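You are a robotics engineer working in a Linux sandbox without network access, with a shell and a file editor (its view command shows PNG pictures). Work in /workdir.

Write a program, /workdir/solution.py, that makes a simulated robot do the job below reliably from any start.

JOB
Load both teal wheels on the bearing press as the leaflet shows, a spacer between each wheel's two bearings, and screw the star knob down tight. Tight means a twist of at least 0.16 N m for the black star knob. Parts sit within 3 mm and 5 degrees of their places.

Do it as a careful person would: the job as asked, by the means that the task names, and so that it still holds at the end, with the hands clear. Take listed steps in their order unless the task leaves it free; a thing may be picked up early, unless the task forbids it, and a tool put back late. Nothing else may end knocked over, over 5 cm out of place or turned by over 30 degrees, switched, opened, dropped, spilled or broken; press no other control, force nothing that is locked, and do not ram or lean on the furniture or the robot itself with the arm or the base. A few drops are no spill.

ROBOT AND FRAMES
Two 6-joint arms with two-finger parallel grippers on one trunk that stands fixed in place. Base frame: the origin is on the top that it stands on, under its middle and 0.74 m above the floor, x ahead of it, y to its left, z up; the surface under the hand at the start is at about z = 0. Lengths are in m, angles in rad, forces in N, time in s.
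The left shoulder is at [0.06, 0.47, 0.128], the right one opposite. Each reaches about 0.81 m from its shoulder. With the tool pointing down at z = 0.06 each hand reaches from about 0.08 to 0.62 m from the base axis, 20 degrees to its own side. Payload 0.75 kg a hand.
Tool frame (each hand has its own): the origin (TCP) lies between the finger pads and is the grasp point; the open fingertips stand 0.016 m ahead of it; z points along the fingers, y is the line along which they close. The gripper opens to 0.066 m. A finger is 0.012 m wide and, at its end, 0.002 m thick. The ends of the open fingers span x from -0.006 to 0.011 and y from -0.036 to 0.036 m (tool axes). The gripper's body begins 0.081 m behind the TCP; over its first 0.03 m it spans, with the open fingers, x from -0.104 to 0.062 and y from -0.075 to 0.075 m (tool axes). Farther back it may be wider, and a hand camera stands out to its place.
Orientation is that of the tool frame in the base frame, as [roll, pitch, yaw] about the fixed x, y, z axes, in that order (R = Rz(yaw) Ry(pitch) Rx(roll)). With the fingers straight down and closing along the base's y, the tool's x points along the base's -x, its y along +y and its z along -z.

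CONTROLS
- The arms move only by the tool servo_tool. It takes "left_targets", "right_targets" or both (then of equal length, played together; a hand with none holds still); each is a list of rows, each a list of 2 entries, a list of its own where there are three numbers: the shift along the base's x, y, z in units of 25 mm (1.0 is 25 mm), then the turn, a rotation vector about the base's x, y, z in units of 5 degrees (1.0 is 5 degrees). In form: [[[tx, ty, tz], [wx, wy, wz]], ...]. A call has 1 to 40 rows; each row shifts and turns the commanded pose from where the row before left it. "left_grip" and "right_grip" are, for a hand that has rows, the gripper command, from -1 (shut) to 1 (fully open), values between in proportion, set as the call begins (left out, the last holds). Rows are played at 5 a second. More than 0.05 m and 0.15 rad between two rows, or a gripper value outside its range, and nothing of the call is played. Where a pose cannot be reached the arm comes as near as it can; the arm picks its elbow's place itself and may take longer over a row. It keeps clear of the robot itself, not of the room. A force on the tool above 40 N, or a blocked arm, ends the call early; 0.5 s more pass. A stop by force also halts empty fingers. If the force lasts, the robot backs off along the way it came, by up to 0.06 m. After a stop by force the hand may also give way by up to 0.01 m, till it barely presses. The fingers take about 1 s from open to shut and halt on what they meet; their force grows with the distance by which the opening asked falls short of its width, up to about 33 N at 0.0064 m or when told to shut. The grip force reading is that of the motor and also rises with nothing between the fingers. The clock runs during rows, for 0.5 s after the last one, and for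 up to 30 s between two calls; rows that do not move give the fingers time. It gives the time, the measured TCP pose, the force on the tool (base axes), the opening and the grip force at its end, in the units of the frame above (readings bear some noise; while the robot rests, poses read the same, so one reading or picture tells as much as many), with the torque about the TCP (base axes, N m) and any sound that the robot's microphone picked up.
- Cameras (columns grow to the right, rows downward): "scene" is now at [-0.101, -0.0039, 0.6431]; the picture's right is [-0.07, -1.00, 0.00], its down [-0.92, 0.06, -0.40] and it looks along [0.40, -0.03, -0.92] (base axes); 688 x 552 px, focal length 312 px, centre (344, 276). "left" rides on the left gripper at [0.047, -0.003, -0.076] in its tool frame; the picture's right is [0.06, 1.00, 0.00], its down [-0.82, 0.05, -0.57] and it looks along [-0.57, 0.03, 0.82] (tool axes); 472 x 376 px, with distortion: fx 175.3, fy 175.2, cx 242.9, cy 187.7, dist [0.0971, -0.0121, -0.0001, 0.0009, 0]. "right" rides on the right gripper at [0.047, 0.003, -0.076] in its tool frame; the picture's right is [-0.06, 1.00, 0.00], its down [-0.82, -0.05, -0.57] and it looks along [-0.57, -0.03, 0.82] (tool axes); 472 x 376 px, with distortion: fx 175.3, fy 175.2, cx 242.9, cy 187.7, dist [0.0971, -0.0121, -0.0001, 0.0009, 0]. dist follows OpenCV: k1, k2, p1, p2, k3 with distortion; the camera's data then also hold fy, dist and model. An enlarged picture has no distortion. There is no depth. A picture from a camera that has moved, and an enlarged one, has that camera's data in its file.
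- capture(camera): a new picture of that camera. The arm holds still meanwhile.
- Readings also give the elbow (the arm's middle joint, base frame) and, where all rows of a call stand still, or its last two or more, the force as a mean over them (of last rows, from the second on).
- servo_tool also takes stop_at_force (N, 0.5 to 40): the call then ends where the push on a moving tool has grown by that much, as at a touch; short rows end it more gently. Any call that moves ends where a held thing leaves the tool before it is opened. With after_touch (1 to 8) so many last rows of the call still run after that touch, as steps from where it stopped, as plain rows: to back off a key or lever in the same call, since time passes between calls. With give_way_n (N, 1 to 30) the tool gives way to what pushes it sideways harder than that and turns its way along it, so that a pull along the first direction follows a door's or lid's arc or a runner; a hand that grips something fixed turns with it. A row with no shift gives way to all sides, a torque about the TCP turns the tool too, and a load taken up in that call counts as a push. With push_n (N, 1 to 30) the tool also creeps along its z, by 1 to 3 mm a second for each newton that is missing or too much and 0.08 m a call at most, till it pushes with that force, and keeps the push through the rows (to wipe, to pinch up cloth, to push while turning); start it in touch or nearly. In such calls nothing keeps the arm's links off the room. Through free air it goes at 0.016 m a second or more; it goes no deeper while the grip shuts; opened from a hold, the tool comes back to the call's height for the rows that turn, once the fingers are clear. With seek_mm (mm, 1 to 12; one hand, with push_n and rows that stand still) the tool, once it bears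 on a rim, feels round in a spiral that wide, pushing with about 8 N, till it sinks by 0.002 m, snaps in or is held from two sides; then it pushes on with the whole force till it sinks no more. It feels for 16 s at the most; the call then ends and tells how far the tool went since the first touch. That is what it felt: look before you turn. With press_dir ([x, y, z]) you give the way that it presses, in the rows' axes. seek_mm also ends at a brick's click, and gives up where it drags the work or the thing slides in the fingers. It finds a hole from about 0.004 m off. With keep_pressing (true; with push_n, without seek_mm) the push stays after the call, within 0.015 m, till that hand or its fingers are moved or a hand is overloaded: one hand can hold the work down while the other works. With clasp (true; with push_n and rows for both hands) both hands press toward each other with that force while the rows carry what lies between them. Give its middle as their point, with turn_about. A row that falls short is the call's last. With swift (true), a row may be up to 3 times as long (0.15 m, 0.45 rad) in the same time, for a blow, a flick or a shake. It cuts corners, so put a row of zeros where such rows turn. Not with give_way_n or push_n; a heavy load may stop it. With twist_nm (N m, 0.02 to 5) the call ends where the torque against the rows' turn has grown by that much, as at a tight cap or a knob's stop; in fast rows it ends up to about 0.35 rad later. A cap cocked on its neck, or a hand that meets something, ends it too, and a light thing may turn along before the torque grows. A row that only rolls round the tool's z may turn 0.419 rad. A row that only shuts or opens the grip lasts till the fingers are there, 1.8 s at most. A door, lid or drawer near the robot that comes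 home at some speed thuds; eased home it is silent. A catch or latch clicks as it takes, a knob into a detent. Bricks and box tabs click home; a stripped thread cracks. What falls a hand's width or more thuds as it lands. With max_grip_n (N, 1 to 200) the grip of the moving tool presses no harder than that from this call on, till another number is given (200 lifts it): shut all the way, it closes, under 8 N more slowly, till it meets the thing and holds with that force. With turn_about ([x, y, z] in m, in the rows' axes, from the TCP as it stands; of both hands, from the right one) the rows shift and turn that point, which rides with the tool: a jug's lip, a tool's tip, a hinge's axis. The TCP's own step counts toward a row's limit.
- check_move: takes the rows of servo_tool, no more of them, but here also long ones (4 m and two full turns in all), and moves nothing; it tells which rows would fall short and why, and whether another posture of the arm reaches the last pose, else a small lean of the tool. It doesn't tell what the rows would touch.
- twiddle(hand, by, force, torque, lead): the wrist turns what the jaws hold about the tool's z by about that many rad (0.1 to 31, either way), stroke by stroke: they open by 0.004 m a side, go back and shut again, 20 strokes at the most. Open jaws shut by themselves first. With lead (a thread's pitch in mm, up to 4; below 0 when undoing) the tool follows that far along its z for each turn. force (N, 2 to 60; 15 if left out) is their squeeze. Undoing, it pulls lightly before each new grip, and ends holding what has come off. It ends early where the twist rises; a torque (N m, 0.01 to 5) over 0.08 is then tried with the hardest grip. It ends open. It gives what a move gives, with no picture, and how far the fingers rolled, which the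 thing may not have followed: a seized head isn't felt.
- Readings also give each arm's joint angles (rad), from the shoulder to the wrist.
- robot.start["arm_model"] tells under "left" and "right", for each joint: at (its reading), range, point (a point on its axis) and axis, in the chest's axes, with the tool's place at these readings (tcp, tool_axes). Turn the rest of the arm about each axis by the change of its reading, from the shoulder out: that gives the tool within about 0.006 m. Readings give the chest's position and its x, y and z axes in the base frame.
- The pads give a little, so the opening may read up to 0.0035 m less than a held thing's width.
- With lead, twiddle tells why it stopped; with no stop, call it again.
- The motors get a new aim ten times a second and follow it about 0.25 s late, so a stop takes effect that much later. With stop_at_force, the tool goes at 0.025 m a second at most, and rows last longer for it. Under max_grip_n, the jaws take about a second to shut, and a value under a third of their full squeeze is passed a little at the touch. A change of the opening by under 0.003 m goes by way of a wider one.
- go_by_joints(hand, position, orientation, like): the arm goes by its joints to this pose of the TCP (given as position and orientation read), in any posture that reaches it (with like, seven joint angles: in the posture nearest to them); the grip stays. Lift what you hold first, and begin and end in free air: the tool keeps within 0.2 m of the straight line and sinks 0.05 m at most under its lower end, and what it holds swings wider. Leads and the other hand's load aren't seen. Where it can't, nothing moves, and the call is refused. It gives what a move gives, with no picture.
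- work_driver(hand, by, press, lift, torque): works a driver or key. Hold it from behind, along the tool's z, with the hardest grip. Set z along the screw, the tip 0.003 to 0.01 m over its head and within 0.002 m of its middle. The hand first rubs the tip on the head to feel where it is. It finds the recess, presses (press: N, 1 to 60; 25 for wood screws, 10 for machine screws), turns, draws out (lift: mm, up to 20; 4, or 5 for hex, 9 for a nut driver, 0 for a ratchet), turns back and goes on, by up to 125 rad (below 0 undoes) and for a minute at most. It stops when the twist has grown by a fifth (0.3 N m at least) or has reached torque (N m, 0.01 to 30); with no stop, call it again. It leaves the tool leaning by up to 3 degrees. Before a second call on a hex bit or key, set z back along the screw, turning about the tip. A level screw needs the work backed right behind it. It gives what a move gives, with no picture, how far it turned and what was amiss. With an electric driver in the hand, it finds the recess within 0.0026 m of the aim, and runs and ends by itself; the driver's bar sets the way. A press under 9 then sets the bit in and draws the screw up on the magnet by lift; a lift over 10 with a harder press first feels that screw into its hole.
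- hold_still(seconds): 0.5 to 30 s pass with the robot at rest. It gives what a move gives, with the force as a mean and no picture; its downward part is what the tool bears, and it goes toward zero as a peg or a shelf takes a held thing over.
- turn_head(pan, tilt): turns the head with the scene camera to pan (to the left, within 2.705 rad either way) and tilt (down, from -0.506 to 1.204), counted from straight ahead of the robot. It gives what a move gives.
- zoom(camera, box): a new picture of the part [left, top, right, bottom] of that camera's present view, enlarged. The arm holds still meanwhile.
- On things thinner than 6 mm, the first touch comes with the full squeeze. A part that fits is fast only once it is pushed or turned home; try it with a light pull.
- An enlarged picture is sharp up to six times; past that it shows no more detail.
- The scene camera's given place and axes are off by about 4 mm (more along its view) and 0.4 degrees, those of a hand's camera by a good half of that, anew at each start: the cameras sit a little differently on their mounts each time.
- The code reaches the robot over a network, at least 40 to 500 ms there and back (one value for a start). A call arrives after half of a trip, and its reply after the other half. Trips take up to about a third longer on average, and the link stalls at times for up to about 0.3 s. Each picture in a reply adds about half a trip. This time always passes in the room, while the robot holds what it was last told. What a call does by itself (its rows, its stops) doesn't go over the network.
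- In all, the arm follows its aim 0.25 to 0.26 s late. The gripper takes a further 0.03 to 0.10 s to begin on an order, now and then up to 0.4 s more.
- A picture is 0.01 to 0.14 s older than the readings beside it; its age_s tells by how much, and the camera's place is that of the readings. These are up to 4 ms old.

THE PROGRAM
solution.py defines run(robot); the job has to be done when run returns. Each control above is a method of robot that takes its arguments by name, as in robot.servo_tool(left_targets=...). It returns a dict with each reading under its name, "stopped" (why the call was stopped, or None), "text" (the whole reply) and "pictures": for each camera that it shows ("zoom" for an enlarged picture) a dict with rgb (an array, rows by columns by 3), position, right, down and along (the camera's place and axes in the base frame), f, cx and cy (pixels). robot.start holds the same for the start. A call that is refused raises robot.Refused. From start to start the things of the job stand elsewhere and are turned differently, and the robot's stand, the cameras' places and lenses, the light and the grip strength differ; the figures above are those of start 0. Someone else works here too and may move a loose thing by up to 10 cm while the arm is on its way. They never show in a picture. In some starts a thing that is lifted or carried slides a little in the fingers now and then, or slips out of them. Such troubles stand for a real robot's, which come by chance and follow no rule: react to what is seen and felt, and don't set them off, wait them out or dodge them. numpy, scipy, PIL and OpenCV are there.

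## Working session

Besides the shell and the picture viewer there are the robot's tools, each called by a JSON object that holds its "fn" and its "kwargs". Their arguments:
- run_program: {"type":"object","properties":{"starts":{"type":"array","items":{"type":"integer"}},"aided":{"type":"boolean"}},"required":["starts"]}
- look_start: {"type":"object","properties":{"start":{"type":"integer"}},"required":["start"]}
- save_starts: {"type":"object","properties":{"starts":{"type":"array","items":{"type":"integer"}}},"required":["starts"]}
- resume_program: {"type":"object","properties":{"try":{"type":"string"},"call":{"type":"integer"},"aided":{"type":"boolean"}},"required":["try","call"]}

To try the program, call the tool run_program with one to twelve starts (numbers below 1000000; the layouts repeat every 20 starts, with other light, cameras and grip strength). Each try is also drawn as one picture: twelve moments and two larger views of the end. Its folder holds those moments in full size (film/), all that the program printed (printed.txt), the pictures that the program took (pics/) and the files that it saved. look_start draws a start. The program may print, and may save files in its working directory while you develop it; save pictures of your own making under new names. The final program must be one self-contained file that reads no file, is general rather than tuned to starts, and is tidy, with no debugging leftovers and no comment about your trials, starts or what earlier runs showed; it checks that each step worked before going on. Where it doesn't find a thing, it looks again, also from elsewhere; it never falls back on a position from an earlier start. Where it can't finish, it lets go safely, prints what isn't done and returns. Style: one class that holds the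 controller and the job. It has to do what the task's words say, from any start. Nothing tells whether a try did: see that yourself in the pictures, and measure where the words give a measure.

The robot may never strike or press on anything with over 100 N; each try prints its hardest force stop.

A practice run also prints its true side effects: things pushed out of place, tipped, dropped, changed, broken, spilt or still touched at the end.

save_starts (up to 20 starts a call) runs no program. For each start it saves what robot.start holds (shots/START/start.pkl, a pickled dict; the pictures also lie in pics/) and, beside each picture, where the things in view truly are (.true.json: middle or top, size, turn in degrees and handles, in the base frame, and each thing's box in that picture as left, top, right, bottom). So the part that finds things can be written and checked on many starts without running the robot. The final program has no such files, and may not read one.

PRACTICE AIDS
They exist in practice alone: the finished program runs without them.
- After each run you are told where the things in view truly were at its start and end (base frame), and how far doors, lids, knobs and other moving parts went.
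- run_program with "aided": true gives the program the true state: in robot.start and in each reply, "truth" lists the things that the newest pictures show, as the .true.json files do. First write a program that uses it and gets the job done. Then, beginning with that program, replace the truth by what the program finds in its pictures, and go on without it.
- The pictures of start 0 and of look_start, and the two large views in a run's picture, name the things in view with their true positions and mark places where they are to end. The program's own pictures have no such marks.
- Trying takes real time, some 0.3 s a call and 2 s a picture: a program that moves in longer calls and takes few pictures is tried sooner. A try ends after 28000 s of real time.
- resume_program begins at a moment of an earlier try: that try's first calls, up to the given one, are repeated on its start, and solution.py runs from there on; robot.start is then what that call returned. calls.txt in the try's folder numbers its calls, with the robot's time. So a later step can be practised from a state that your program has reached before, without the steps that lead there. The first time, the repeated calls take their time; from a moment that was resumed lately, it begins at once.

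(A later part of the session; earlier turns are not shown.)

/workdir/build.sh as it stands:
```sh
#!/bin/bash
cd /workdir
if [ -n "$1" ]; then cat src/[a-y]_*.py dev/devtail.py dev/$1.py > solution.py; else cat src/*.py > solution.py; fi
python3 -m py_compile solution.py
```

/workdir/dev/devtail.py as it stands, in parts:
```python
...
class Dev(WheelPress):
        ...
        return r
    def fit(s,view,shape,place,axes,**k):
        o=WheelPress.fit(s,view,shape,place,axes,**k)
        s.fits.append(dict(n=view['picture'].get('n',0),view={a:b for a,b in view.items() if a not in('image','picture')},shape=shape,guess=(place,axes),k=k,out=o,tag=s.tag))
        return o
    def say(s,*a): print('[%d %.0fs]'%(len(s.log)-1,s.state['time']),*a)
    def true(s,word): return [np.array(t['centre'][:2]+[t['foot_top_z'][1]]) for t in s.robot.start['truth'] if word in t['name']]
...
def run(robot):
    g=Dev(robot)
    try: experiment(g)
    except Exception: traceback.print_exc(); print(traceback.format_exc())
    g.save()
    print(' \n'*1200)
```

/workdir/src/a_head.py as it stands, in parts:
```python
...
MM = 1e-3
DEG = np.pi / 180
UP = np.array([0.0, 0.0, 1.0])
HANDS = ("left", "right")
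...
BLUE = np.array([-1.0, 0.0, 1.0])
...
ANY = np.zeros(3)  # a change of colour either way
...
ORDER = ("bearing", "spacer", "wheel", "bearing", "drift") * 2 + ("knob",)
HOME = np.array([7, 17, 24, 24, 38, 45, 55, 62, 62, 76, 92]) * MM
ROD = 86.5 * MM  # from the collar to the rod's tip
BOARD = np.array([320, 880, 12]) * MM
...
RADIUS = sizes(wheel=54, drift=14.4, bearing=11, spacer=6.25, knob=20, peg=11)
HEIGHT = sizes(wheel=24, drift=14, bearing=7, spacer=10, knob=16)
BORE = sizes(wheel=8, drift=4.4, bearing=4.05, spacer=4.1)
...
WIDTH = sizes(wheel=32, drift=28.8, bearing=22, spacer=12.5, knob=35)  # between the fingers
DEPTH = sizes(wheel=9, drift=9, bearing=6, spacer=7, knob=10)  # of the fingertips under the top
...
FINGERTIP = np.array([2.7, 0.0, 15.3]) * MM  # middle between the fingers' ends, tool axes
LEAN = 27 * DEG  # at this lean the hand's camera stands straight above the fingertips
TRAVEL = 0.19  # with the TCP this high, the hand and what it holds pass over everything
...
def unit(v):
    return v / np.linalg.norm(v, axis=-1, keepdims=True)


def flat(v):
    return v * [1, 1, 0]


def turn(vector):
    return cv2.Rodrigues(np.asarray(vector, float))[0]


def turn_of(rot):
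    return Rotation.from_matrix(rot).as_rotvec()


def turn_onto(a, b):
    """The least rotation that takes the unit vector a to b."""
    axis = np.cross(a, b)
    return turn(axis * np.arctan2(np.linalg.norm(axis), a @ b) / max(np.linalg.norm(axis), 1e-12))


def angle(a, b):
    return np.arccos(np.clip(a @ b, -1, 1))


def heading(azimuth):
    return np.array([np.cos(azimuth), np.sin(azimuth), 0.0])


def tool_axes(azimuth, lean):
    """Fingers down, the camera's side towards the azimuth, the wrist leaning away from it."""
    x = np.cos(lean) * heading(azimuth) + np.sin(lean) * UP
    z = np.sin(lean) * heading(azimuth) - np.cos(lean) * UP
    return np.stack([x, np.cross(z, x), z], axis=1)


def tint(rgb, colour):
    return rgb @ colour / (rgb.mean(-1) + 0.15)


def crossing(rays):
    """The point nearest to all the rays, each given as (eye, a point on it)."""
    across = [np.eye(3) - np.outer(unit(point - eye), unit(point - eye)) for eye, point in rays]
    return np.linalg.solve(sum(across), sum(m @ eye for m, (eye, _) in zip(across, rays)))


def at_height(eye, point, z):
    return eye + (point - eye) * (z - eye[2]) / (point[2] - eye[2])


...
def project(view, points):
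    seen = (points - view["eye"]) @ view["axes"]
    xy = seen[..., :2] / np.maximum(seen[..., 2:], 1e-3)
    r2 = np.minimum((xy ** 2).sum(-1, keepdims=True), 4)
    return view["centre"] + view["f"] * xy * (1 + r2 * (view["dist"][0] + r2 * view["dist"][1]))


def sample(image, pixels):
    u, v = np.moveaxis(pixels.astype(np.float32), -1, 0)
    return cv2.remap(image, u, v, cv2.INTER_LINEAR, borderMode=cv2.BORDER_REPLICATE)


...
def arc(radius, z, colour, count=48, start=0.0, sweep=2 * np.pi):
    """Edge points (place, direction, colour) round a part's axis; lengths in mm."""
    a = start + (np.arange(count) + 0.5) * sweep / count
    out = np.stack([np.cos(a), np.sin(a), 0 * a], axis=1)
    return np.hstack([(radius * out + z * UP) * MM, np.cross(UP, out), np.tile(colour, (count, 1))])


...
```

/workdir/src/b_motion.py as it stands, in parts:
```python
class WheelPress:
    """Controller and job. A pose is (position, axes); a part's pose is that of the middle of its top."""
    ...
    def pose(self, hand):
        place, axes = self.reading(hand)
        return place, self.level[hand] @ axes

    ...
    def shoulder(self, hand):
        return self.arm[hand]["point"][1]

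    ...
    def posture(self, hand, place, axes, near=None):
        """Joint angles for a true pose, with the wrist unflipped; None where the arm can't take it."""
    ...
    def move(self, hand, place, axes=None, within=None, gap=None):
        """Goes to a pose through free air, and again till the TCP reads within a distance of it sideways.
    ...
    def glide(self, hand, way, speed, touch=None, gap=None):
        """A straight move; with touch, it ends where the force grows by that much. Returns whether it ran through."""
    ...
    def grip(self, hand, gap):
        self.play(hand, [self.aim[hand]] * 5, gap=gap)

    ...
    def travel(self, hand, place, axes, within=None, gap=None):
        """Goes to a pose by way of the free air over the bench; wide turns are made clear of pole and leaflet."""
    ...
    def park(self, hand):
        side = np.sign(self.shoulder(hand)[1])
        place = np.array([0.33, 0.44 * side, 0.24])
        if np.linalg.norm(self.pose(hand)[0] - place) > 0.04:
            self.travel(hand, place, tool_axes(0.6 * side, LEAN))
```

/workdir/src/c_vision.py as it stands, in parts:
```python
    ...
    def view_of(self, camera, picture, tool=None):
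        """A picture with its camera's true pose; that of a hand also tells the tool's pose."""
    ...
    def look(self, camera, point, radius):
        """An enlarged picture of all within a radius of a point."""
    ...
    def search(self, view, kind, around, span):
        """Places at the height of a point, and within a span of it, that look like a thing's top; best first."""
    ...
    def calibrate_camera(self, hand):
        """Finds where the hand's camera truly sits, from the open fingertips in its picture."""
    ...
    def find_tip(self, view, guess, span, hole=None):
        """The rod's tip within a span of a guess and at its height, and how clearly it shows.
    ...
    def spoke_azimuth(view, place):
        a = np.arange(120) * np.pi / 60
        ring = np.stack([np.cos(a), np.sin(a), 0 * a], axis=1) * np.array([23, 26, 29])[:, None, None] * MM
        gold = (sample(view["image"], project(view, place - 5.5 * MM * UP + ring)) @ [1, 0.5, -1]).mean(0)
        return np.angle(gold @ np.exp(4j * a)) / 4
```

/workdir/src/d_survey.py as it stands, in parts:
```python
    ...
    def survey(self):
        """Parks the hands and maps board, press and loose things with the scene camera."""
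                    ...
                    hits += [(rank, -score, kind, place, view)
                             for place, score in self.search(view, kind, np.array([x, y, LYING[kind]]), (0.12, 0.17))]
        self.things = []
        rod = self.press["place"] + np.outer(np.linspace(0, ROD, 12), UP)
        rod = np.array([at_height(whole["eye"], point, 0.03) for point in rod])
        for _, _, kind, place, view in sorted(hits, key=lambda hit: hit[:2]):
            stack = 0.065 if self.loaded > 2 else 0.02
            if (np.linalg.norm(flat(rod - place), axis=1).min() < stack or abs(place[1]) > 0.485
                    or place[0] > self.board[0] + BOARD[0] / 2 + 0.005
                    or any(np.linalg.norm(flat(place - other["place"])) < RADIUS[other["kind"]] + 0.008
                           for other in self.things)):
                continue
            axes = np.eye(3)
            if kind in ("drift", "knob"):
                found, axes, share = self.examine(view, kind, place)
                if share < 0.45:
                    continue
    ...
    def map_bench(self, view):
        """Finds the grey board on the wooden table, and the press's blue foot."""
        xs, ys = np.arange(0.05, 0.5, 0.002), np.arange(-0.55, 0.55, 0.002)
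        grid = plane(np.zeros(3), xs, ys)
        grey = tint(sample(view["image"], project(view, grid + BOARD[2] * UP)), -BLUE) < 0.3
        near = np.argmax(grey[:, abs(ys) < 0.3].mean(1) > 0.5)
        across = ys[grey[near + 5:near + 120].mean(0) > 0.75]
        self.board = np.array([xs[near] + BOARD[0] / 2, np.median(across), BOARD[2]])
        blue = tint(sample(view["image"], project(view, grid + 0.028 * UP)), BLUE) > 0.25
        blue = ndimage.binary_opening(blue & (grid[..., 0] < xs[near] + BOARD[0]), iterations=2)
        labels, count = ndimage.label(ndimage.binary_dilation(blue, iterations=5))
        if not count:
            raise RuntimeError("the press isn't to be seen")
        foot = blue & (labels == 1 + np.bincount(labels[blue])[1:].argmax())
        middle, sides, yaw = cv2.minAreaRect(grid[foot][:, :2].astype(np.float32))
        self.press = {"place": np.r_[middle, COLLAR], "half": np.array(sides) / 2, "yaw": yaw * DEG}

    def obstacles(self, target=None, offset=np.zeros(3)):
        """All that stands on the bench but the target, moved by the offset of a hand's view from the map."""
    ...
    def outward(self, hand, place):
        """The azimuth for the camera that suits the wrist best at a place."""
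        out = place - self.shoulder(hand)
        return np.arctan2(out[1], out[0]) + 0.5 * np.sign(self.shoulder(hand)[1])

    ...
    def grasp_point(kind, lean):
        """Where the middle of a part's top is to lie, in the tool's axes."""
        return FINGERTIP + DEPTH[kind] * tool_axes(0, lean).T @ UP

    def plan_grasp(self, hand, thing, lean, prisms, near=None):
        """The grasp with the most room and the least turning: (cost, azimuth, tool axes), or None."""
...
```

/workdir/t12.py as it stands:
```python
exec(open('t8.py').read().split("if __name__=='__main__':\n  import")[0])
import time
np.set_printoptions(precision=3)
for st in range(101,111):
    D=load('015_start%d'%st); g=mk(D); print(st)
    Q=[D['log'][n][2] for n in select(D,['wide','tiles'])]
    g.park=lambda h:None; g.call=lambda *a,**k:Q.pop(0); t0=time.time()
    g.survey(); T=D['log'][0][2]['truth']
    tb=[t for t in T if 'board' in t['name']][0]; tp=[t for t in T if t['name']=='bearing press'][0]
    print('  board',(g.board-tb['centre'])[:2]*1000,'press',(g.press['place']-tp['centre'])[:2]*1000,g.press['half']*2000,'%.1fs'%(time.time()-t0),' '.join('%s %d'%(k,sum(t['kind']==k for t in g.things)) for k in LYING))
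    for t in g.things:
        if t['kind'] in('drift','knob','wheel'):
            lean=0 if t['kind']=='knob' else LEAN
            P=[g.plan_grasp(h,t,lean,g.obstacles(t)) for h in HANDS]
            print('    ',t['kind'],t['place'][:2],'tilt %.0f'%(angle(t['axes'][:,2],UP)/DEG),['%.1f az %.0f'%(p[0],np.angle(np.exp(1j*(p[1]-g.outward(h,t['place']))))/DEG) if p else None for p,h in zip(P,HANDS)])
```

```bash
cd /workdir && python3 - <<'EOF'
d=open('src/d_survey.py').read()
d=d.replace('''        grey = tint(sample(view["image"], project(view, grid + BOARD[2] * UP)), -BLUE) < 0.3
''','''        yellow = tint(sample(view["image"], project(view, grid + BOARD[2] * UP)), -BLUE)
        middle = yellow[:, abs(ys) < 0.3]
        grey = yellow < (np.median(middle[:15]) + np.median(middle[80:190])) / 2
''').replace('BOARD[0] / 2 + 0.005','BOARD[0] / 2 - 0.015')
open('src/d_survey.py','w').write(d)
EOF
cat > src/e_job.py <<'EOF'

    # ---------------------------------------------------------------- picking

    def choose(self, kind, lean):
        """The part of a kind that is easiest to take, the hand for it and its grasp; None if there is none."""
        choices = []
        for thing in self.things:
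            for hand in HANDS if thing["kind"] == kind else ():
                grasp = self.plan_grasp(hand, thing, lean, self.obstacles(thing))
                if grasp and self.reaches_rod(hand, lean):
                    choices.append((grasp[0], hand, thing, grasp[1]))
        return min(choices, key=lambda choice: choice[0])[1:] if choices else None

    def reaches_rod(self, hand, lean):
        tip = self.press["place"] + ROD * UP
        axes = tool_axes(self.outward(hand, tip), lean)
        beyond = 0.012 * unit(flat(tip - self.shoulder(hand)))
        return self.posture(hand, np.r_[(tip + beyond)[:2], TRAVEL], axes) is not None

    def sight_part(self, hand, thing, azimuth):
        """Looks at a part from above and a little aside; returns it as the hand sees it, and the eye's place."""
        kind, guess = thing["kind"], thing["place"]
        axes = tool_axes(azimuth, LEAN)
        self.travel(hand, guess - axes @ FINGERTIP + 0.06 * UP - 0.045 * heading(azimuth), axes, 4 * MM, gap=0.066)
        view = self.look(hand, guess, 0.03 + RADIUS[kind])
        for place, _ in sorted(self.search(view, kind, guess, 0.03)[:3], key=lambda hit: np.linalg.norm(hit[0] - guess)):
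            place, axes, share = self.examine(view, kind, place)
            if share > 0.5:
                break
        else:
            raise RuntimeError(f"the {kind} isn't where it was")
        if kind == "spacer":
            place, axes = at_height(view["eye"], place, guess[2]), np.eye(3)
        elif kind in ("bearing", "wheel") and angle(axes[:, 2], UP) < 5 * DEG:
            righting, tcp = turn_onto(axes[:, 2], UP), view["tool"][0]
            self.level[hand] = self.kit_level[hand] = righting @ self.level[hand]
            place, axes, view = tcp + righting @ (place - tcp), np.eye(3), self.view_of(hand, view["picture"])
        if kind == "wheel":
            axes = turn_onto(UP, axes[:, 2]) @ turn(UP * self.spoke_azimuth(view, place))
        return {"kind": kind, "place": place, "axes": axes}, view["eye"]

    def pick(self, hand, thing, azimuth, lean):
        """Takes a part up; returns its pose in the tool's axes."""
        kind = thing["kind"]
        self.level[hand] = self.kit_level[hand]
        seen, eye = self.sight_part(hand, thing, azimuth)
        grasp = self.plan_grasp(hand, seen, lean, self.obstacles(thing, seen["place"] - thing["place"]), azimuth)
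        if grasp is None:
            raise RuntimeError(f"there is no way to take the {kind}")
        axes, place, point = grasp[2], seen["place"], self.grasp_point(kind, lean)
        hover = (DEPTH[kind] + 0.015 + RADIUS[kind] * np.linalg.norm(flat(seen["axes"][:, 2]))) * UP
        gap = WIDTH[kind] + (0.008 if kind == "wheel" else 0.012)
        if np.linalg.norm(turn_of(axes @ self.pose(hand)[1].T)) > 0.6:
            self.travel(hand, place - axes @ point + hover, axes)
        self.move(hand, place - axes @ point + hover, axes, 1 * MM, gap)
        for _ in range(3):
            view = self.look(hand, place, 0.8 * RADIUS[kind] + 0.01)
            if kind == "spacer":
                place = (self.search(view, kind, place, 0.008) or [(place, 0)])[0][0]
            place, _, share = self.fit(view, kind, place, seen["axes"], reach=25, tilt=1, twist=3)
            if share < 0.4:
                raise RuntimeError(f"the {kind} isn't under the fingers")
            if kind == "spacer":
                place = at_height(view["eye"], place, crossing([(eye, seen["place"]), (view["eye"], place)])[2])
            way = place - self.pose(hand)[1] @ point - self.pose(hand)[0]
            if np.linalg.norm(flat(way)) < 1 * MM:
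                break
            self.move(hand, self.pose(hand)[0] + way + hover, axes, 0.7 * MM)
        goal = self.pose(hand)[0][2] + way[2]
        self.glide(hand, way[2] * UP, 0.02, touch=5)
        if self.pose(hand)[0][2] > goal + 3.5 * MM:
            raise RuntimeError(f"the fingers didn't get down beside the {kind}")
        self.grip(hand, 0)
        if not -4 * MM < self.gap(hand) - WIDTH[kind] < 3 * MM:
            raise RuntimeError(f"the fingers didn't close on the {kind}")
        thing["kind"] = "peg"
        if not self.glide(hand, 0.05 * UP, 0.04):
            raise RuntimeError(f"the {kind} didn't come up")
        return self.sight_held(hand, kind, (point, self.pose(hand)[1].T @ seen["axes"]))[0]

    def sight_held(self, hand, kind, hold):
        """Looks at the part in the fingers; returns its pose in the tool's axes, and the picture."""
        tcp, tool = self.pose(hand)
        view = self.look(hand, tcp + tool @ hold[0], 0.75 * RADIUS[kind] + 0.008)
        tcp, tool = view["tool"]
        guess = tcp + tool @ hold[0]
        place, axes, share = self.fit(view, kind, guess, tool @ hold[1], reach=25, tilt=1 if kind == "spacer" else 4, twist=5)
        if share < 0.4:
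            raise RuntimeError(f"the {kind} isn't in the fingers as it should be")
        if kind == "spacer":
            place = at_height(view["eye"], place, guess[2])
        return (tool.T @ (place - tcp), tool.T @ axes), view

    # ---------------------------------------------------------------- the rod

    def sight_rod(self, hand):
        """Learns from two sides where the bare rod stands for this hand, and how the hand truly leans there."""
        tip = self.press["place"] + ROD * UP
        azimuth = self.outward(hand, tip)
        axes, sights = tool_axes(azimuth, LEAN), []
        for side in (-1, 1):
            self.travel(hand, tip + 0.055 * UP + 0.045 * side * heading(azimuth), axes, 3 * MM, gap=0.066)
            if side < 0 and not self.calibrate_camera(hand):
                print(f"The {hand} fingertips didn't show well; going on with the camera's given place.")
            view = self.look(hand, tip - 0.03 * UP, 0.05)
            hits = self.search(view, "collar", tip - ROD * UP, 0.04)
            if not hits:
                raise RuntimeError("the press isn't where it was")
            collar, _, share = self.fit(view, "collar", hits[0][0], np.eye(3), loose=(10, 10, 10), tilt=1)
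            seen, clarity = self.find_tip(view, collar + ROD * UP, 0.015)
            if share < 0.5 or clarity < 0.3:
                raise RuntimeError("the rod isn't to be seen")
            tcp = view["tool"][0]
            sights.append((tcp, view["eye"] - tcp, collar - tcp, seen - tcp))
        righting = np.eye(3)
        for _ in range(3):
            collar, tip = (crossing([(sight[0] + righting @ sight[1], sight[0] + righting @ sight[end]) for sight in sights])
                           for end in (2, 3))
            righting = turn_onto(unit(tip - collar), UP) @ righting
        if abs(np.linalg.norm(tip - collar) - ROD) > 8 * MM:
            raise RuntimeError("the two looks at the rod don't agree")
        self.level[hand] = self.kit_level[hand] = righting @ self.level[hand]
        self.rod[hand] = {"tip": tip, "level": self.level[hand]}

    def centre_over_rod(self, hand, kind, hold, lean):
        """Brings the held part's bore just over the rod's tip; returns the part's pose in the tool's axes."""
        rod = self.rod[hand]
        self.level[hand] = rod["level"]
        azimuth = self.outward(hand, rod["tip"])
        axes = tool_axes(azimuth, lean)
        aside = (0.025 if kind == "wheel" else RADIUS[kind] + 0.016) * heading(azimuth)
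        self.travel(hand, rod["tip"] - axes @ hold[0] + (HEIGHT[kind] + 0.022) * UP - aside, axes, 2 * MM)
        tip, clarity = self.find_tip(self.look(hand, rod["tip"], 0.02), rod["tip"], 0.011)
        if clarity < 0.4:
            raise RuntimeError("the rod's tip isn't where it was")
        place = tip - axes @ hold[0] + (HEIGHT[kind] + 0.008) * UP
        for _ in range(4):
            self.move(hand, place, axes, 0.5 * MM)
            hold, view = self.sight_held(hand, kind, hold)
            tcp, tool = view["tool"]
            part = tcp + tool @ hold[0]
            if kind == "wheel":
                view = self.look(hand, part, 0.015)
            if kind in BORE:
                seen, clarity = self.find_tip(view, tip, 2.5 * MM, (kind, (part, np.eye(3))))
                tip = seen if clarity > 0.3 else tip
            place = tip - tool @ hold[0] + (HEIGHT[kind] + 0.008) * UP
            if np.linalg.norm(flat(tip - part)) < 0.6 * MM:
                break
        rod["tip"] = tip
        return hold

    def height(self, hand, hold):
        """How high the held part's top is over the collar."""
        tcp, tool = self.pose(hand)
        return (tcp + tool @ hold[0] - self.rod[hand]["tip"])[2] + ROD

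    def thread(self, hand, kind, hold):
        """Leads the held part down the rod and lets go of it just over its place."""
        home = HOME[self.loaded]
        hold = self.centre_over_rod(hand, kind, hold, LEAN)
        entered = ROD + HEIGHT[kind] - 0.012
        self.glide(hand, (entered - self.height(hand, hold)) * UP, 0.012, touch=4)
        if self.height(hand, hold) > entered + 5 * MM:
            raise RuntimeError(f"the {kind} didn't go on the rod")
        into_pocket = kind == "bearing" and ORDER[self.loaded - 1] == "wheel"
        release = home + (0.008 if self.loaded == 0 else 0.009 if into_pocket else 0 if kind == "wheel" else 0.003)
        if self.height(hand, hold) > release + 1 * MM:
            self.glide(hand, (release - self.height(hand, hold)) * UP, 0.025, touch=5)
        self.say('release at', (self.height(hand, hold) - home) * 1000)
        self.sight_held(hand, kind, hold)
        self.grip(hand, WIDTH[kind] + 0.008)
        self.rise(hand)

    def height_on_rod(self, hand, kind):
        """How far over its home the last part put on the rod lies; None if it doesn't show there."""
        tip = self.rod[hand]["tip"]
        azimuth = self.outward(hand, tip)
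        axes = tool_axes(azimuth, LEAN)
        self.move(hand, tip + 0.04 * UP - 0.035 * heading(azimuth), axes, 3 * MM, gap=0.066)
        home = tip + (HOME[self.loaded] - ROD) * UP
        view = self.look(hand, home, 0.8 * RADIUS[kind] + 0.014)
        fits = [self.fit(view, kind, home + rise * UP, np.eye(3), reach=15, loose=(2, 2, 6), tilt=2)
                for rise in (0, 0.007, 0.014)]
        place, _, share = max(fits, key=lambda found: found[2])
        self.say('on rod', kind, (place - home) * 1000, share)
        return (place - home)[2] if share > 0.4 else None
EOF
cat > dev/x5.py <<'EOF'
def experiment(g):
    g.tag='survey'; g.survey()
    for h in HANDS:
        g.tag='rod'; g.sight_rod(h); g.say(h,'rod',g.rod[h]['tip']*1000,turn_of(g.level[h])/DEG); g.park(h)
    for kind in ORDER[:-1]:
        h,t,az=g.choose(kind,LEAN); g.say('---',kind,h,t['place'])
        for o in HANDS:
            if o!=h: g.park(o)
        g.tag='pick%d'%g.loaded; hold=g.pick(h,t,az,LEAN); g.say('held',(hold[0]-g.grasp_point(kind,LEAN))*1000,(g.pose(h)[1]@hold[1])[:2,2]/DEG,g.gap(h)*1000)
        g.tag='put%d'%g.loaded; g.thread(h,kind,hold)
        g.tag='check%d'%g.loaded; g.height_on_rod(h,kind); g.loaded+=1
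    g.park(h)
EOF
python3 - <<'EOF'
t=open('/workdir/dev/devtail.py').read()
t=t.replace("    def say(s","""    def find_tip(s,view,guess,span,hole=None):
        o=WheelPress.find_tip(s,view,guess,span,hole)
        s.fits.append(dict(n=view['picture'].get('n',0),view={a:b for a,b in view.items() if a not in('image','picture')},shape=arc(3.1,0,ANY,16),guess=(guess,span,hole),k='tip',out=(o[0],np.eye(3),o[1]+.2),tag=s.tag))
        s.say('  tip',(o[0]-guess)[:2]*1000,'%.2f'%o[1],*(['off part',(o[0]-hole[1][0])*1000] if hole else []))
        return o
    def examine(s,view,kind,place):
        n=len(s.fits); o=WheelPress.examine(s,view,kind,place); del s.fits[n:-1]
        if view['tool'] is not None: s.say('  examine',kind,o[0]*1000,'tilt',o[1][:2,2]/DEG,'%.2f'%o[2])
        return o
    def say(s""")
open('/workdir/dev/devtail.py','w').write(t)
EOF
python3 t12.py | grep board; ./build.sh x5
```

```text
  board [1. 1.] press [-4.786 -4.113] [113.384 149.718] 4.7s wheel 2 drift 2 bearing 4 spacer 2 knob 1 peg 2
  board [7. 3.] press [1.327 4.088] [151.08  110.817] 9.5s wheel 2 drift 2 bearing 4 spacer 2 knob 1 peg 2
  board [ 5. -3.] press [-1. -2.] [148. 112.] 7.4s wheel 2 drift 2 bearing 4 spacer 2 knob 1 peg 2
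  board [  3. -13.] press [ -6. -11.] [146. 110.] 7.8s wheel 2 drift 2 bearing 4 spacer 2 knob 1 peg 3
  board [7. 0.] press [-0. -2.] [148. 114.] 7.3s wheel 2 drift 2 bearing 4 spacer 2 knob 1 peg 2
  board [ 5. 14.] press [1. 9.] [150. 116.] 9.6s wheel 2 drift 2 bearing 4 spacer 2 knob 1 peg 2
  board [ 0. 12.] press [-5. 10.] [107.331 149.369] 5.5s wheel 2 drift 2 bearing 4 spacer 2 knob 1 peg 2
  board [ 0. -9.] press [-7. -7.] [114. 150.] 7.6s wheel 2 drift 2 bearing 4 spacer 2 knob 1 peg 2
  board [-3.  3.] press [-9.433  0.883] [112.696 149.072] 7.5s wheel 2 drift 2 bearing 4 spacer 2 knob 1 peg 2
  board [ 3. -9.] press [-4.016 -5.052] [112.328 147.702] 8.5s wheel 2 drift 2 bearing 4 spacer 2 knob 1 peg 2
```

{"fn": "run_program", "kwargs": {"starts": [0,101,103]}}

```text
start 0: the program ran to its end; ended at 26 s after 13 calls; force stops 0; side effects: none; picture: runs/016_start0/film.png
truly, at the start (base frame, m): bearing press middle [0.251, -0.02, 0.071], turned -90.0 degrees; blue sealed bearing middle [0.206, 0.11, 0.026], turned -90.0 degrees; bearing spacer middle [0.206, 0.23, 0.027], turned -90.0 degrees; teal stunt wheel middle [0.331, 0.19, 0.042], turned -90.0 degrees; blue sealed bearing middle [0.206, 0.17, 0.026], turned -90.0 degrees; red press drift middle [0.179, 0.271, 0.019], turned -61.0 degrees; blue sealed bearing middle [0.206, -0.15, 0.026], turned -90.0 degrees; bearing spacer middle [0.206, -0.27, 0.027], turned -90.0 degrees; teal stunt wheel middle [0.331, -0.23, 0.042], turned -90.0 degrees; blue sealed bearing middle [0.206, -0.21, 0.026], turned -90.0 degrees; red press drift middle [0.108, -0.29, 0.007], turned 45.0 degrees; black star knob middle [0.281, -0.34, 0.026], turned -90.0 degrees; wheel press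 kit board middle [0.311, -0.02, 0.018], turned -90.0 degrees; wheel press leaflet middle [0.582, -0.056, 0.133], turned -91.0 degrees; threadlock dropper middle [0.326, -0.56, 0.039], turned 90.0 degrees; purple stunt peg middle [0.416, -0.56, 0.025], turned 90.0 degrees
truly, at the end (base frame, m): bearing press middle [0.251, -0.02, 0.071], turned -90.0 degrees; blue sealed bearing middle [0.206, 0.11, 0.026], turned -90.0 degrees; bearing spacer middle [0.206, 0.23, 0.027], turned -90.0 degrees; teal stunt wheel middle [0.331, 0.19, 0.042], turned -90.0 degrees; blue sealed bearing middle [0.206, 0.17, 0.026], turned -90.0 degrees; red press drift middle [0.179, 0.271, 0.019], turned -61.0 degrees; blue sealed bearing middle [0.206, -0.15, 0.026], turned -90.0 degrees; bearing spacer middle [0.206, -0.27, 0.027], turned -90.0 degrees; teal stunt wheel middle [0.331, -0.23, 0.042], turned -90.0 degrees; blue sealed bearing middle [0.206, -0.21, 0.026], turned -90.0 degrees; red press drift middle [0.108, -0.29, 0.007], turned 45.0 degrees; black star knob middle [0.281, -0.34, 0.026], turned -90.0 degrees; lube dropper middle [0.326, 0.51, 0.039], turned 90.0 degrees; threadlock dropper middle [0.326, -0.56, 0.039], turned 90.0 degrees; teal stunt peg middle [0.416, 0.51, 0.025], turned 90.0 degrees; paste pot middle [0.226, 0.515, 0.021], turned -100.0 degrees
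^^^^^^^^^^^^^^^^^^^^^^^^^^^^^^
TypeError: Dev.fit() takes 5 positional arguments but 6 were given

start 101: the program ran to its end; ended at 25 s after 13 calls; force stops 0; side effects: none; picture: runs/016_start101/film.png
truly, at the start (base frame, m): bearing press middle [0.237, -0.008, 0.071], turned -79.0 degrees; blue sealed bearing middle [0.206, 0.11, 0.026], turned -90.0 degrees; bearing spacer middle [0.206, 0.23, 0.027], turned -90.0 degrees; teal stunt wheel middle [0.331, 0.19, 0.042], turned -90.0 degrees; blue sealed bearing middle [0.206, 0.17, 0.026], turned -90.0 degrees; red press drift middle [0.135, 0.233, 0.007], turned 144.0 degrees; blue sealed bearing middle [0.206, -0.15, 0.026], turned -90.0 degrees; bearing spacer middle [0.206, -0.27, 0.027], turned -90.0 degrees; teal stunt wheel middle [0.331, -0.23, 0.042], turned -90.0 degrees; blue sealed bearing middle [0.206, -0.21, 0.026], turned -90.0 degrees; red press drift middle [0.13, -0.175, 0.007], turned -73.0 degrees; black star knob middle [0.281, -0.34, 0.026], turned -90.0 degrees; wheel press kit board middle [0.311, -0.02, 0.018], turned -90.0 degrees; wheel press leaflet middle [0.588, -0.046, 0.133], turned -90.0 degrees
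truly, at the end (base frame, m): bearing press middle [0.237, -0.008, 0.071], turned -79.0 degrees; blue sealed bearing middle [0.206, 0.11, 0.026], turned -90.0 degrees; bearing spacer middle [0.206, 0.23, 0.027], turned -90.0 degrees; teal stunt wheel middle [0.331, 0.19, 0.042], turned -90.0 degrees; blue sealed bearing middle [0.206, 0.17, 0.026], turned -90.0 degrees; red press drift middle [0.135, 0.233, 0.007], turned 144.0 degrees; blue sealed bearing middle [0.206, -0.15, 0.026], turned -90.0 degrees; bearing spacer middle [0.206, -0.27, 0.027], turned -90.0 degrees; teal stunt wheel middle [0.331, -0.23, 0.042], turned -90.0 degrees; blue sealed bearing middle [0.206, -0.21, 0.026], turned -90.0 degrees; red press drift middle [0.13, -0.175, 0.007], turned -73.0 degrees; black star knob middle [0.281, -0.34, 0.026], turned -90.0 degrees; lube dropper middle [0.326, 0.51, 0.039], turned 90.0 degrees; threadlock dropper middle [0.326, -0.56, 0.039], turned 90.0 degrees; teal stunt peg middle [0.416, 0.51, 0.025], turned 90.0 degrees; paste pot middle [0.226, 0.515, 0.021], turned -100.0 degrees
^^^^^^^^^^^^^^^^^^^^^^^^^^^^^^
TypeError: Dev.fit() takes 5 positional arguments but 6 were given

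start 103: the program ran to its end; ended at 28 s after 13 calls; force stops 0; side effects: none; picture: runs/016_start103/film.png
truly, at the start (base frame, m): bearing press middle [0.251, -0.02, 0.071], turned -90.0 degrees; blue sealed bearing middle [0.206, 0.11, 0.026], turned -90.0 degrees; bearing spacer middle [0.206, 0.23, 0.027], turned -90.0 degrees; teal stunt wheel middle [0.331, 0.19, 0.042], turned -90.0 degrees; blue sealed bearing middle [0.206, 0.17, 0.026], turned -90.0 degrees; red press drift middle [0.135, 0.233, 0.007], turned -53.0 degrees; blue sealed bearing middle [0.206, -0.15, 0.026], turned -90.0 degrees; bearing spacer middle [0.206, -0.27, 0.027], turned -90.0 degrees; teal stunt wheel middle [0.331, -0.23, 0.042], turned -90.0 degrees; blue sealed bearing middle [0.206, -0.21, 0.026], turned -90.0 degrees; red press drift middle [0.139, -0.305, 0.013], turned 144.0 degrees; black star knob middle [0.281, -0.34, 0.026], turned -90.0 degrees; wheel press kit board middle [0.311, -0.02, 0.018], turned -90.0 degrees; wheel press leaflet middle [0.576, -0.02, 0.133], turned -90.0 degrees
truly, at the end (base frame, m): bearing press middle [0.251, -0.02, 0.071], turned -90.0 degrees; blue sealed bearing middle [0.206, 0.11, 0.026], turned -90.0 degrees; bearing spacer middle [0.206, 0.23, 0.027], turned -90.0 degrees; teal stunt wheel middle [0.331, 0.19, 0.042], turned -90.0 degrees; blue sealed bearing middle [0.206, 0.17, 0.026], turned -90.0 degrees; red press drift middle [0.135, 0.233, 0.007], turned -53.0 degrees; blue sealed bearing middle [0.206, -0.15, 0.026], turned -90.0 degrees; bearing spacer middle [0.206, -0.27, 0.027], turned -90.0 degrees; teal stunt wheel middle [0.331, -0.23, 0.042], turned -90.0 degrees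; blue sealed bearing middle [0.206, -0.21, 0.026], turned -90.0 degrees; red press drift middle [0.139, -0.305, 0.013], turned 144.0 degrees; black star knob middle [0.281, -0.34, 0.026], turned -90.0 degrees; lube dropper middle [0.326, 0.51, 0.039], turned 90.0 degrees; threadlock dropper middle [0.326, -0.56, 0.039], turned 90.0 degrees; teal stunt peg middle [0.416, 0.51, 0.025], turned 90.0 degrees; paste pot middle [0.226, 0.515, 0.021], turned -100.0 degrees
^^^^^^^^^^^^^^^^^^^^^^^^^^^^^^
TypeError: Dev.fit() takes 5 positional arguments but 6 were given
```

```bash
cd /workdir && sed -i 's/def fit(s,view,shape,place,axes,\*\*k):/def fit(s,view,shape,place,axes,reach=12,**k):\n        k["reach"]=reach/' dev/devtail.py && ./build.sh x5
```

```text
(no output)
```

{"fn": "run_program", "kwargs": {"starts": [0]}}

```text
start 0: the program ran to its end; ended at 98 s after 50 calls; force stops 0; side effects: wp bearing is still touched; picture: runs/017_start0/film.png
truly, at the start (base frame, m): bearing press middle [0.251, -0.02, 0.071], turned -90.0 degrees; blue sealed bearing middle [0.206, 0.11, 0.026], turned -90.0 degrees; bearing spacer middle [0.206, 0.23, 0.027], turned -90.0 degrees; teal stunt wheel middle [0.331, 0.19, 0.042], turned -90.0 degrees; blue sealed bearing middle [0.206, 0.17, 0.026], turned -90.0 degrees; red press drift middle [0.179, 0.271, 0.019], turned -61.0 degrees; blue sealed bearing middle [0.206, -0.15, 0.026], turned -90.0 degrees; bearing spacer middle [0.206, -0.27, 0.027], turned -90.0 degrees; teal stunt wheel middle [0.331, -0.23, 0.042], turned -90.0 degrees; blue sealed bearing middle [0.206, -0.21, 0.026], turned -90.0 degrees; red press drift middle [0.108, -0.29, 0.007], turned 45.0 degrees; black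 star knob middle [0.281, -0.34, 0.026], turned -90.0 degrees; wheel press kit board middle [0.311, -0.02, 0.018], turned -90.0 degrees; wheel press leaflet middle [0.582, -0.056, 0.133], turned -91.0 degrees; threadlock dropper middle [0.326, -0.56, 0.039], turned 90.0 degrees; purple stunt peg middle [0.416, -0.56, 0.025], turned 90.0 degrees
truly, at the end (base frame, m): bearing press middle [0.251, -0.02, 0.071], turned -90.0 degrees; blue sealed bearing middle [0.206, 0.11, 0.026], turned -90.0 degrees; bearing spacer middle [0.206, 0.23, 0.027], turned -90.0 degrees; teal stunt wheel middle [0.331, 0.19, 0.042], turned -90.0 degrees; blue sealed bearing middle [0.206, 0.17, 0.026], turned -90.0 degrees; red press drift middle [0.179, 0.271, 0.019], turned -61.0 degrees; blue sealed bearing middle [0.206, -0.15, 0.026], turned -90.0 degrees; bearing spacer middle [0.206, -0.27, 0.027], turned -90.0 degrees; teal stunt wheel middle [0.331, -0.23, 0.042], turned -90.0 degrees; blue sealed bearing middle [0.251, -0.02, 0.055], turned -78.0 degrees; red press drift middle [0.108, -0.29, 0.007], turned 45.0 degrees; black star knob middle [0.281, -0.34, 0.026], turned -90.0 degrees; wheel press kit board middle [0.311, -0.02, 0.018], turned -90.0 degrees; lube dropper middle [0.326, 0.51, 0.039], turned 90.0 degrees; teal stunt peg middle [0.416, 0.51, 0.025], turned 90.0 degrees; paste pot middle [0.226, 0.515, 0.021], turned -100.0 degrees
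t in the fingers as it should be")
RuntimeError: the bearing isn't in the fingers as it should be
```

```bash
cd /workdir && grep -v '^ *$' runs/017_start0/printed.txt
```

```text
[17 34s]   tip [ 3.1 -2.3] 0.74
[20 39s]   tip [ 2.9 -1.5] 0.53
[20 39s] left rod [255.25 -10.48 128.56] [-1.29 -1.98  0.  ]
[25 50s]   tip [-1.3 -1.1] 0.67
[28 54s]   tip [-2.  -1.3] 0.66
[28 54s] right rod [247.52 -16.24 132.54] [-0.8   1.01 -0.  ]
[29 59s] --- bearing right [ 0.21 -0.22  0.03]
[32 66s]   examine bearing [ 199.05 -204.6    31.45] tilt [0.91 0.05] 1.00
[38 75s] held [-0.04 -0.08 -0.51] [-1.98 -1.71] 20.9
[42 82s]   tip [-1.2  1.2] 0.70
[47 92s]   tip [ 0.8 -0.6] 0.51 off part [ -0.04   0.14 -15.79]
[49 98s] release at 9.629689273344143
Traceback (most recent call last):
  File "solution.py", line 889, in run
    try: experiment(g)
         ~~~~~~~~~~^^^
  File "solution.py", line 902, in experiment
    g.tag='put%d'%g.loaded; g.thread(h,kind,hold)
                            ~~~~~~~~^^^^^^^^^^^^^
  File "solution.py", line 835, in thread
    self.sight_held(hand, kind, hold)
    ~~~~~~~~~~~~~~~^^^^^^^^^^^^^^^^^^
  File "solution.py", line 753, in sight_held
    raise RuntimeError(f"the {kind} isn't in the fingers as it should be")
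RuntimeError: the bearing isn't in the fingers as it should be
Traceback (most recent call last):
  File "solution.py", line 889, in run
    try: experiment(g)
         ~~~~~~~~~~^^^
  File "solution.py", line 902, in experiment
    g.tag='put%d'%g.loaded; g.thread(h,kind,hold)
                            ~~~~~~~~^^^^^^^^^^^^^
  File "solution.py", line 835, in thread
    self.sight_held(hand, kind, hold)
    ~~~~~~~~~~~~~~~^^^^^^^^^^^^^^^^^^
  File "solution.py", line 753, in sight_held
    raise RuntimeError(f"the {kind} isn't in the fingers as it should be")
RuntimeError: the bearing isn't in the fingers as it should be
```

```bash
cd /workdir && sed -i 's/traceback.print_exc(); print(traceback.format_exc())/print("FAIL"," <- ".join(f.name for f in traceback.extract_tb(__import__("sys").exc_info()[2])[::-1]),traceback.format_exc().splitlines()[-1])/' dev/devtail.py && python3 - <<'EOF'
e=open('/workdir/src/e_job.py').read()
e=e.replace("""        self.sight_held(hand, kind, hold)
        self.grip(hand, WIDTH""","""        self.grip(hand, WIDTH""")
open('/workdir/src/e_job.py','w').write(e)
EOF
./build.sh x5; cat > p.sh <<'EOF'
#!/bin/bash
# p.sh run [grep pattern]
for d in runs/$1*; do echo "== $d"; grep -v '^ *$' $d/printed.txt | grep -E "${2:-.}"; done
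EOF
chmod +x p.sh
```

```text
(no output)
```

{"fn": "run_program", "kwargs": {"starts": [0]}}

```text
start 0: the program ran to its end; ended at 182 s after 98 calls; force stops 0; side effects: wp wheel is still touched; picture: runs/018_start0/film.png
truly, at the start (base frame, m): bearing press middle [0.251, -0.02, 0.071], turned -90.0 degrees; blue sealed bearing middle [0.206, 0.11, 0.026], turned -90.0 degrees; bearing spacer middle [0.206, 0.23, 0.027], turned -90.0 degrees; teal stunt wheel middle [0.331, 0.19, 0.042], turned -90.0 degrees; blue sealed bearing middle [0.206, 0.17, 0.026], turned -90.0 degrees; red press drift middle [0.179, 0.271, 0.019], turned -61.0 degrees; blue sealed bearing middle [0.206, -0.15, 0.026], turned -90.0 degrees; bearing spacer middle [0.206, -0.27, 0.027], turned -90.0 degrees; teal stunt wheel middle [0.331, -0.23, 0.042], turned -90.0 degrees; blue sealed bearing middle [0.206, -0.21, 0.026], turned -90.0 degrees; red press drift middle [0.108, -0.29, 0.007], turned 45.0 degrees; black star knob middle [0.281, -0.34, 0.026], turned -90.0 degrees; wheel press kit board middle [0.311, -0.02, 0.018], turned -90.0 degrees; wheel press leaflet middle [0.582, -0.056, 0.133], turned -91.0 degrees; threadlock dropper middle [0.326, -0.56, 0.039], turned 90.0 degrees; purple stunt peg middle [0.416, -0.56, 0.025], turned 90.0 degrees
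truly, at the end (base frame, m): bearing press middle [0.251, -0.02, 0.071], turned -90.0 degrees; blue sealed bearing middle [0.206, 0.11, 0.026], turned -90.0 degrees; bearing spacer middle [0.206, 0.23, 0.027], turned -90.0 degrees; teal stunt wheel middle [0.331, 0.19, 0.042], turned -90.0 degrees; blue sealed bearing middle [0.206, 0.17, 0.026], turned -90.0 degrees; red press drift middle [0.179, 0.271, 0.019], turned -61.0 degrees; blue sealed bearing middle [0.206, -0.15, 0.026], turned -90.0 degrees; teal stunt wheel middle [0.231, -0.037, 0.162], turned 37.0 degrees; blue sealed bearing middle [0.251, -0.02, 0.046], turned -78.0 degrees; red press drift middle [0.108, -0.29, 0.007], turned 45.0 degrees; black star knob middle [0.281, -0.34, 0.026], turned -90.0 degrees; wheel press kit board middle [0.311, -0.02, 0.018], turned -90.0 degrees; lube dropper middle [0.326, 0.51, 0.039], turned 90.0 degrees; teal stunt peg middle [0.416, 0.51, 0.025], turned 90.0 degrees; paste pot middle [0.226, 0.515, 0.021], turned -100.0 degrees; teal stunt peg middle [0.476, 0.52, 0.025], turned 90.0 degrees
FAIL centre_over_rod <- thread <- experiment <- run RuntimeError: the rod's tip isn't where it was
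```

```bash
cd /workdir && ./p.sh 018 | tail -n +8
```

```text
[29 58s] --- bearing right [ 0.21 -0.22  0.03]
[32 64s]   examine bearing [ 199.04 -204.57   31.64] tilt [ 0.83 -0.01] 1.00
[40 76s] held [ 0.28 -0.16  0.69] [-2.58 -1.08] 21.1
[44 82s]   tip [-1.4  1.3] 0.70
[47 87s]   tip [ 0.4 -0.5] 0.46 off part [  0.38   0.24 -13.76]
[49 94s] release at 8.405684615404024
[53 100s] on rod bearing [-0.51  0.51  1.19] 0.7976190476190477
[53 100s] --- spacer right [ 0.21 -0.28  0.03]
[56 106s]   examine spacer [ 199.96 -264.85   37.93] tilt [-0.97  0.42] 0.74
[64 118s] held [ 0.52 -0.01  0.26] [0.05 0.02] 11.6
[68 125s]   tip [-0.3  0.2] 0.70
[71 130s]   tip [ 0.4 -0.4] 0.55 off part [  0.17   0.13 -17.27]
[73 136s] release at 2.929536668952043
[77 143s] on rod spacer [-1.46 -0.5  10.76] 0.75
[77 143s] --- wheel right [ 0.34 -0.23  0.05]
[80 149s]   examine wheel [ 329.88 -223.95   54.33] tilt [ 0.05 -0.41] 0.97
[92 169s] held [-1.03  0.05  0.16] [0.06 2.09] 31.099999999999998
[98 182s]   tip [0.2 0.6] 0.39
FAIL centre_over_rod <- thread <- experiment <- run RuntimeError: the rod's tip isn't where it was
```

```bash
cd /workdir && python3 show.py 018 5 300 pick put check
```

```text
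(no output)
```

View /workdir/m.png

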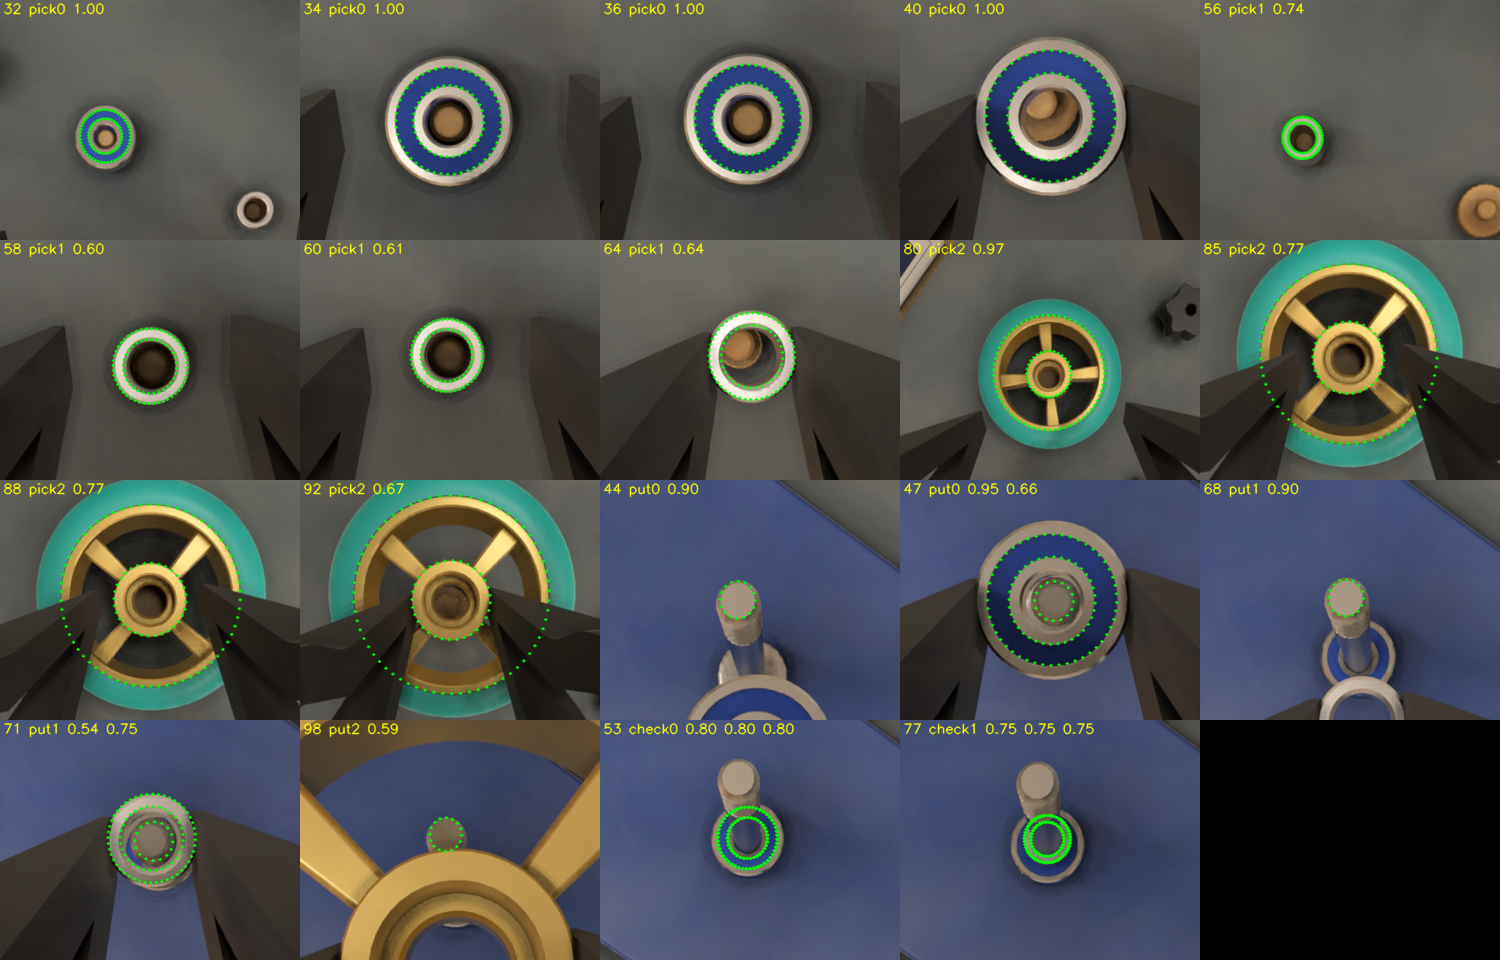

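```bash
cd /workdir && python3 show.py 018 3 470 53 77 71 raw
```

```text
(no output)
```

View /workdir/m.png

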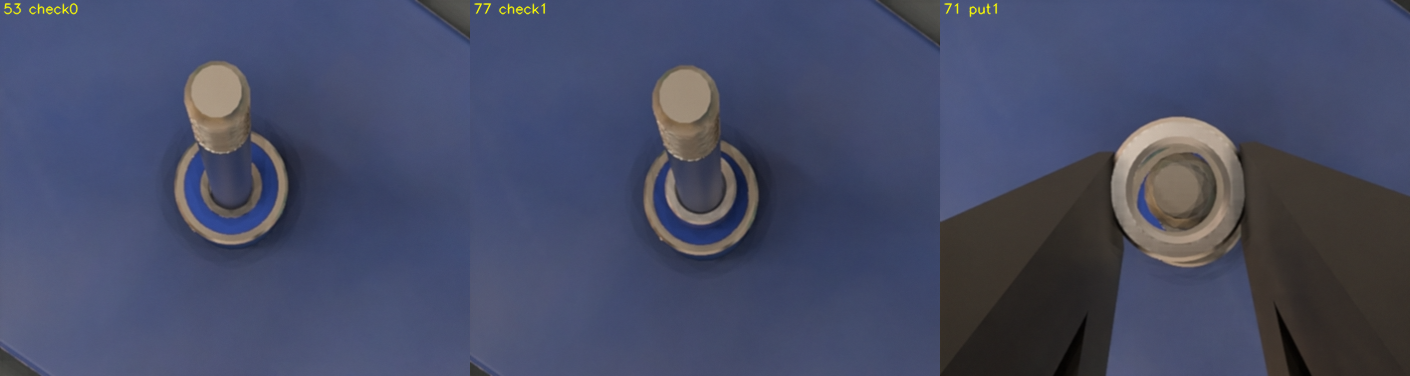

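```bash
cd /workdir && python3 - <<'EOF'
e=open('/workdir/src/e_job.py').read()
e=e.replace('(0.025 if kind == "wheel" else RADIUS[kind] + 0.016)','(0.032 if kind == "wheel" else RADIUS[kind] + 0.016)')
e=e.replace('if clarity < 0.4:\n            raise RuntimeError("the rod\'s tip','if clarity < 0.3:\n            raise RuntimeError("the rod\'s tip')
old=e[e.index('        self.move(hand, tip + 0.04 * UP - 0.035'):]
new='''        self.move(hand, tip + 0.04 * UP - 0.06 * heading(azimuth), axes, 3 * MM, gap=0.066)
        home = tip + (HOME[self.loaded] - ROD) * UP
        view = self.look(hand, (home + tip) / 2, 0.8 * RADIUS[kind] + 0.02)
        tip, clarity = self.find_tip(view, tip, 0.008)
        if clarity < 0.3:
            raise RuntimeError("the rod's tip isn't where it was")
        home[:2] = tip[:2]
        fits = [self.fit(view, kind, home + rise * UP, np.eye(3), reach=10, loose=(2, 2, 6), tilt=2)
                for rise in (0, 0.007, 0.014)]
        place, _, share = max(fits, key=lambda found: found[2])
        self.say('on rod', kind, (place - home) * 1000, share, (crossing([(view["eye"], place), (tip, home)]) - home) * 1000)
        if kind == "spacer":
            place = crossing([(view["eye"], place), (tip, home)])
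        return (place - home)[2] if share > 0.4 else None
'''
e=e.replace(old,new)
open('/workdir/src/e_job.py','w').write(e)
EOF
./build.sh x5
```

```text
(no output)
```

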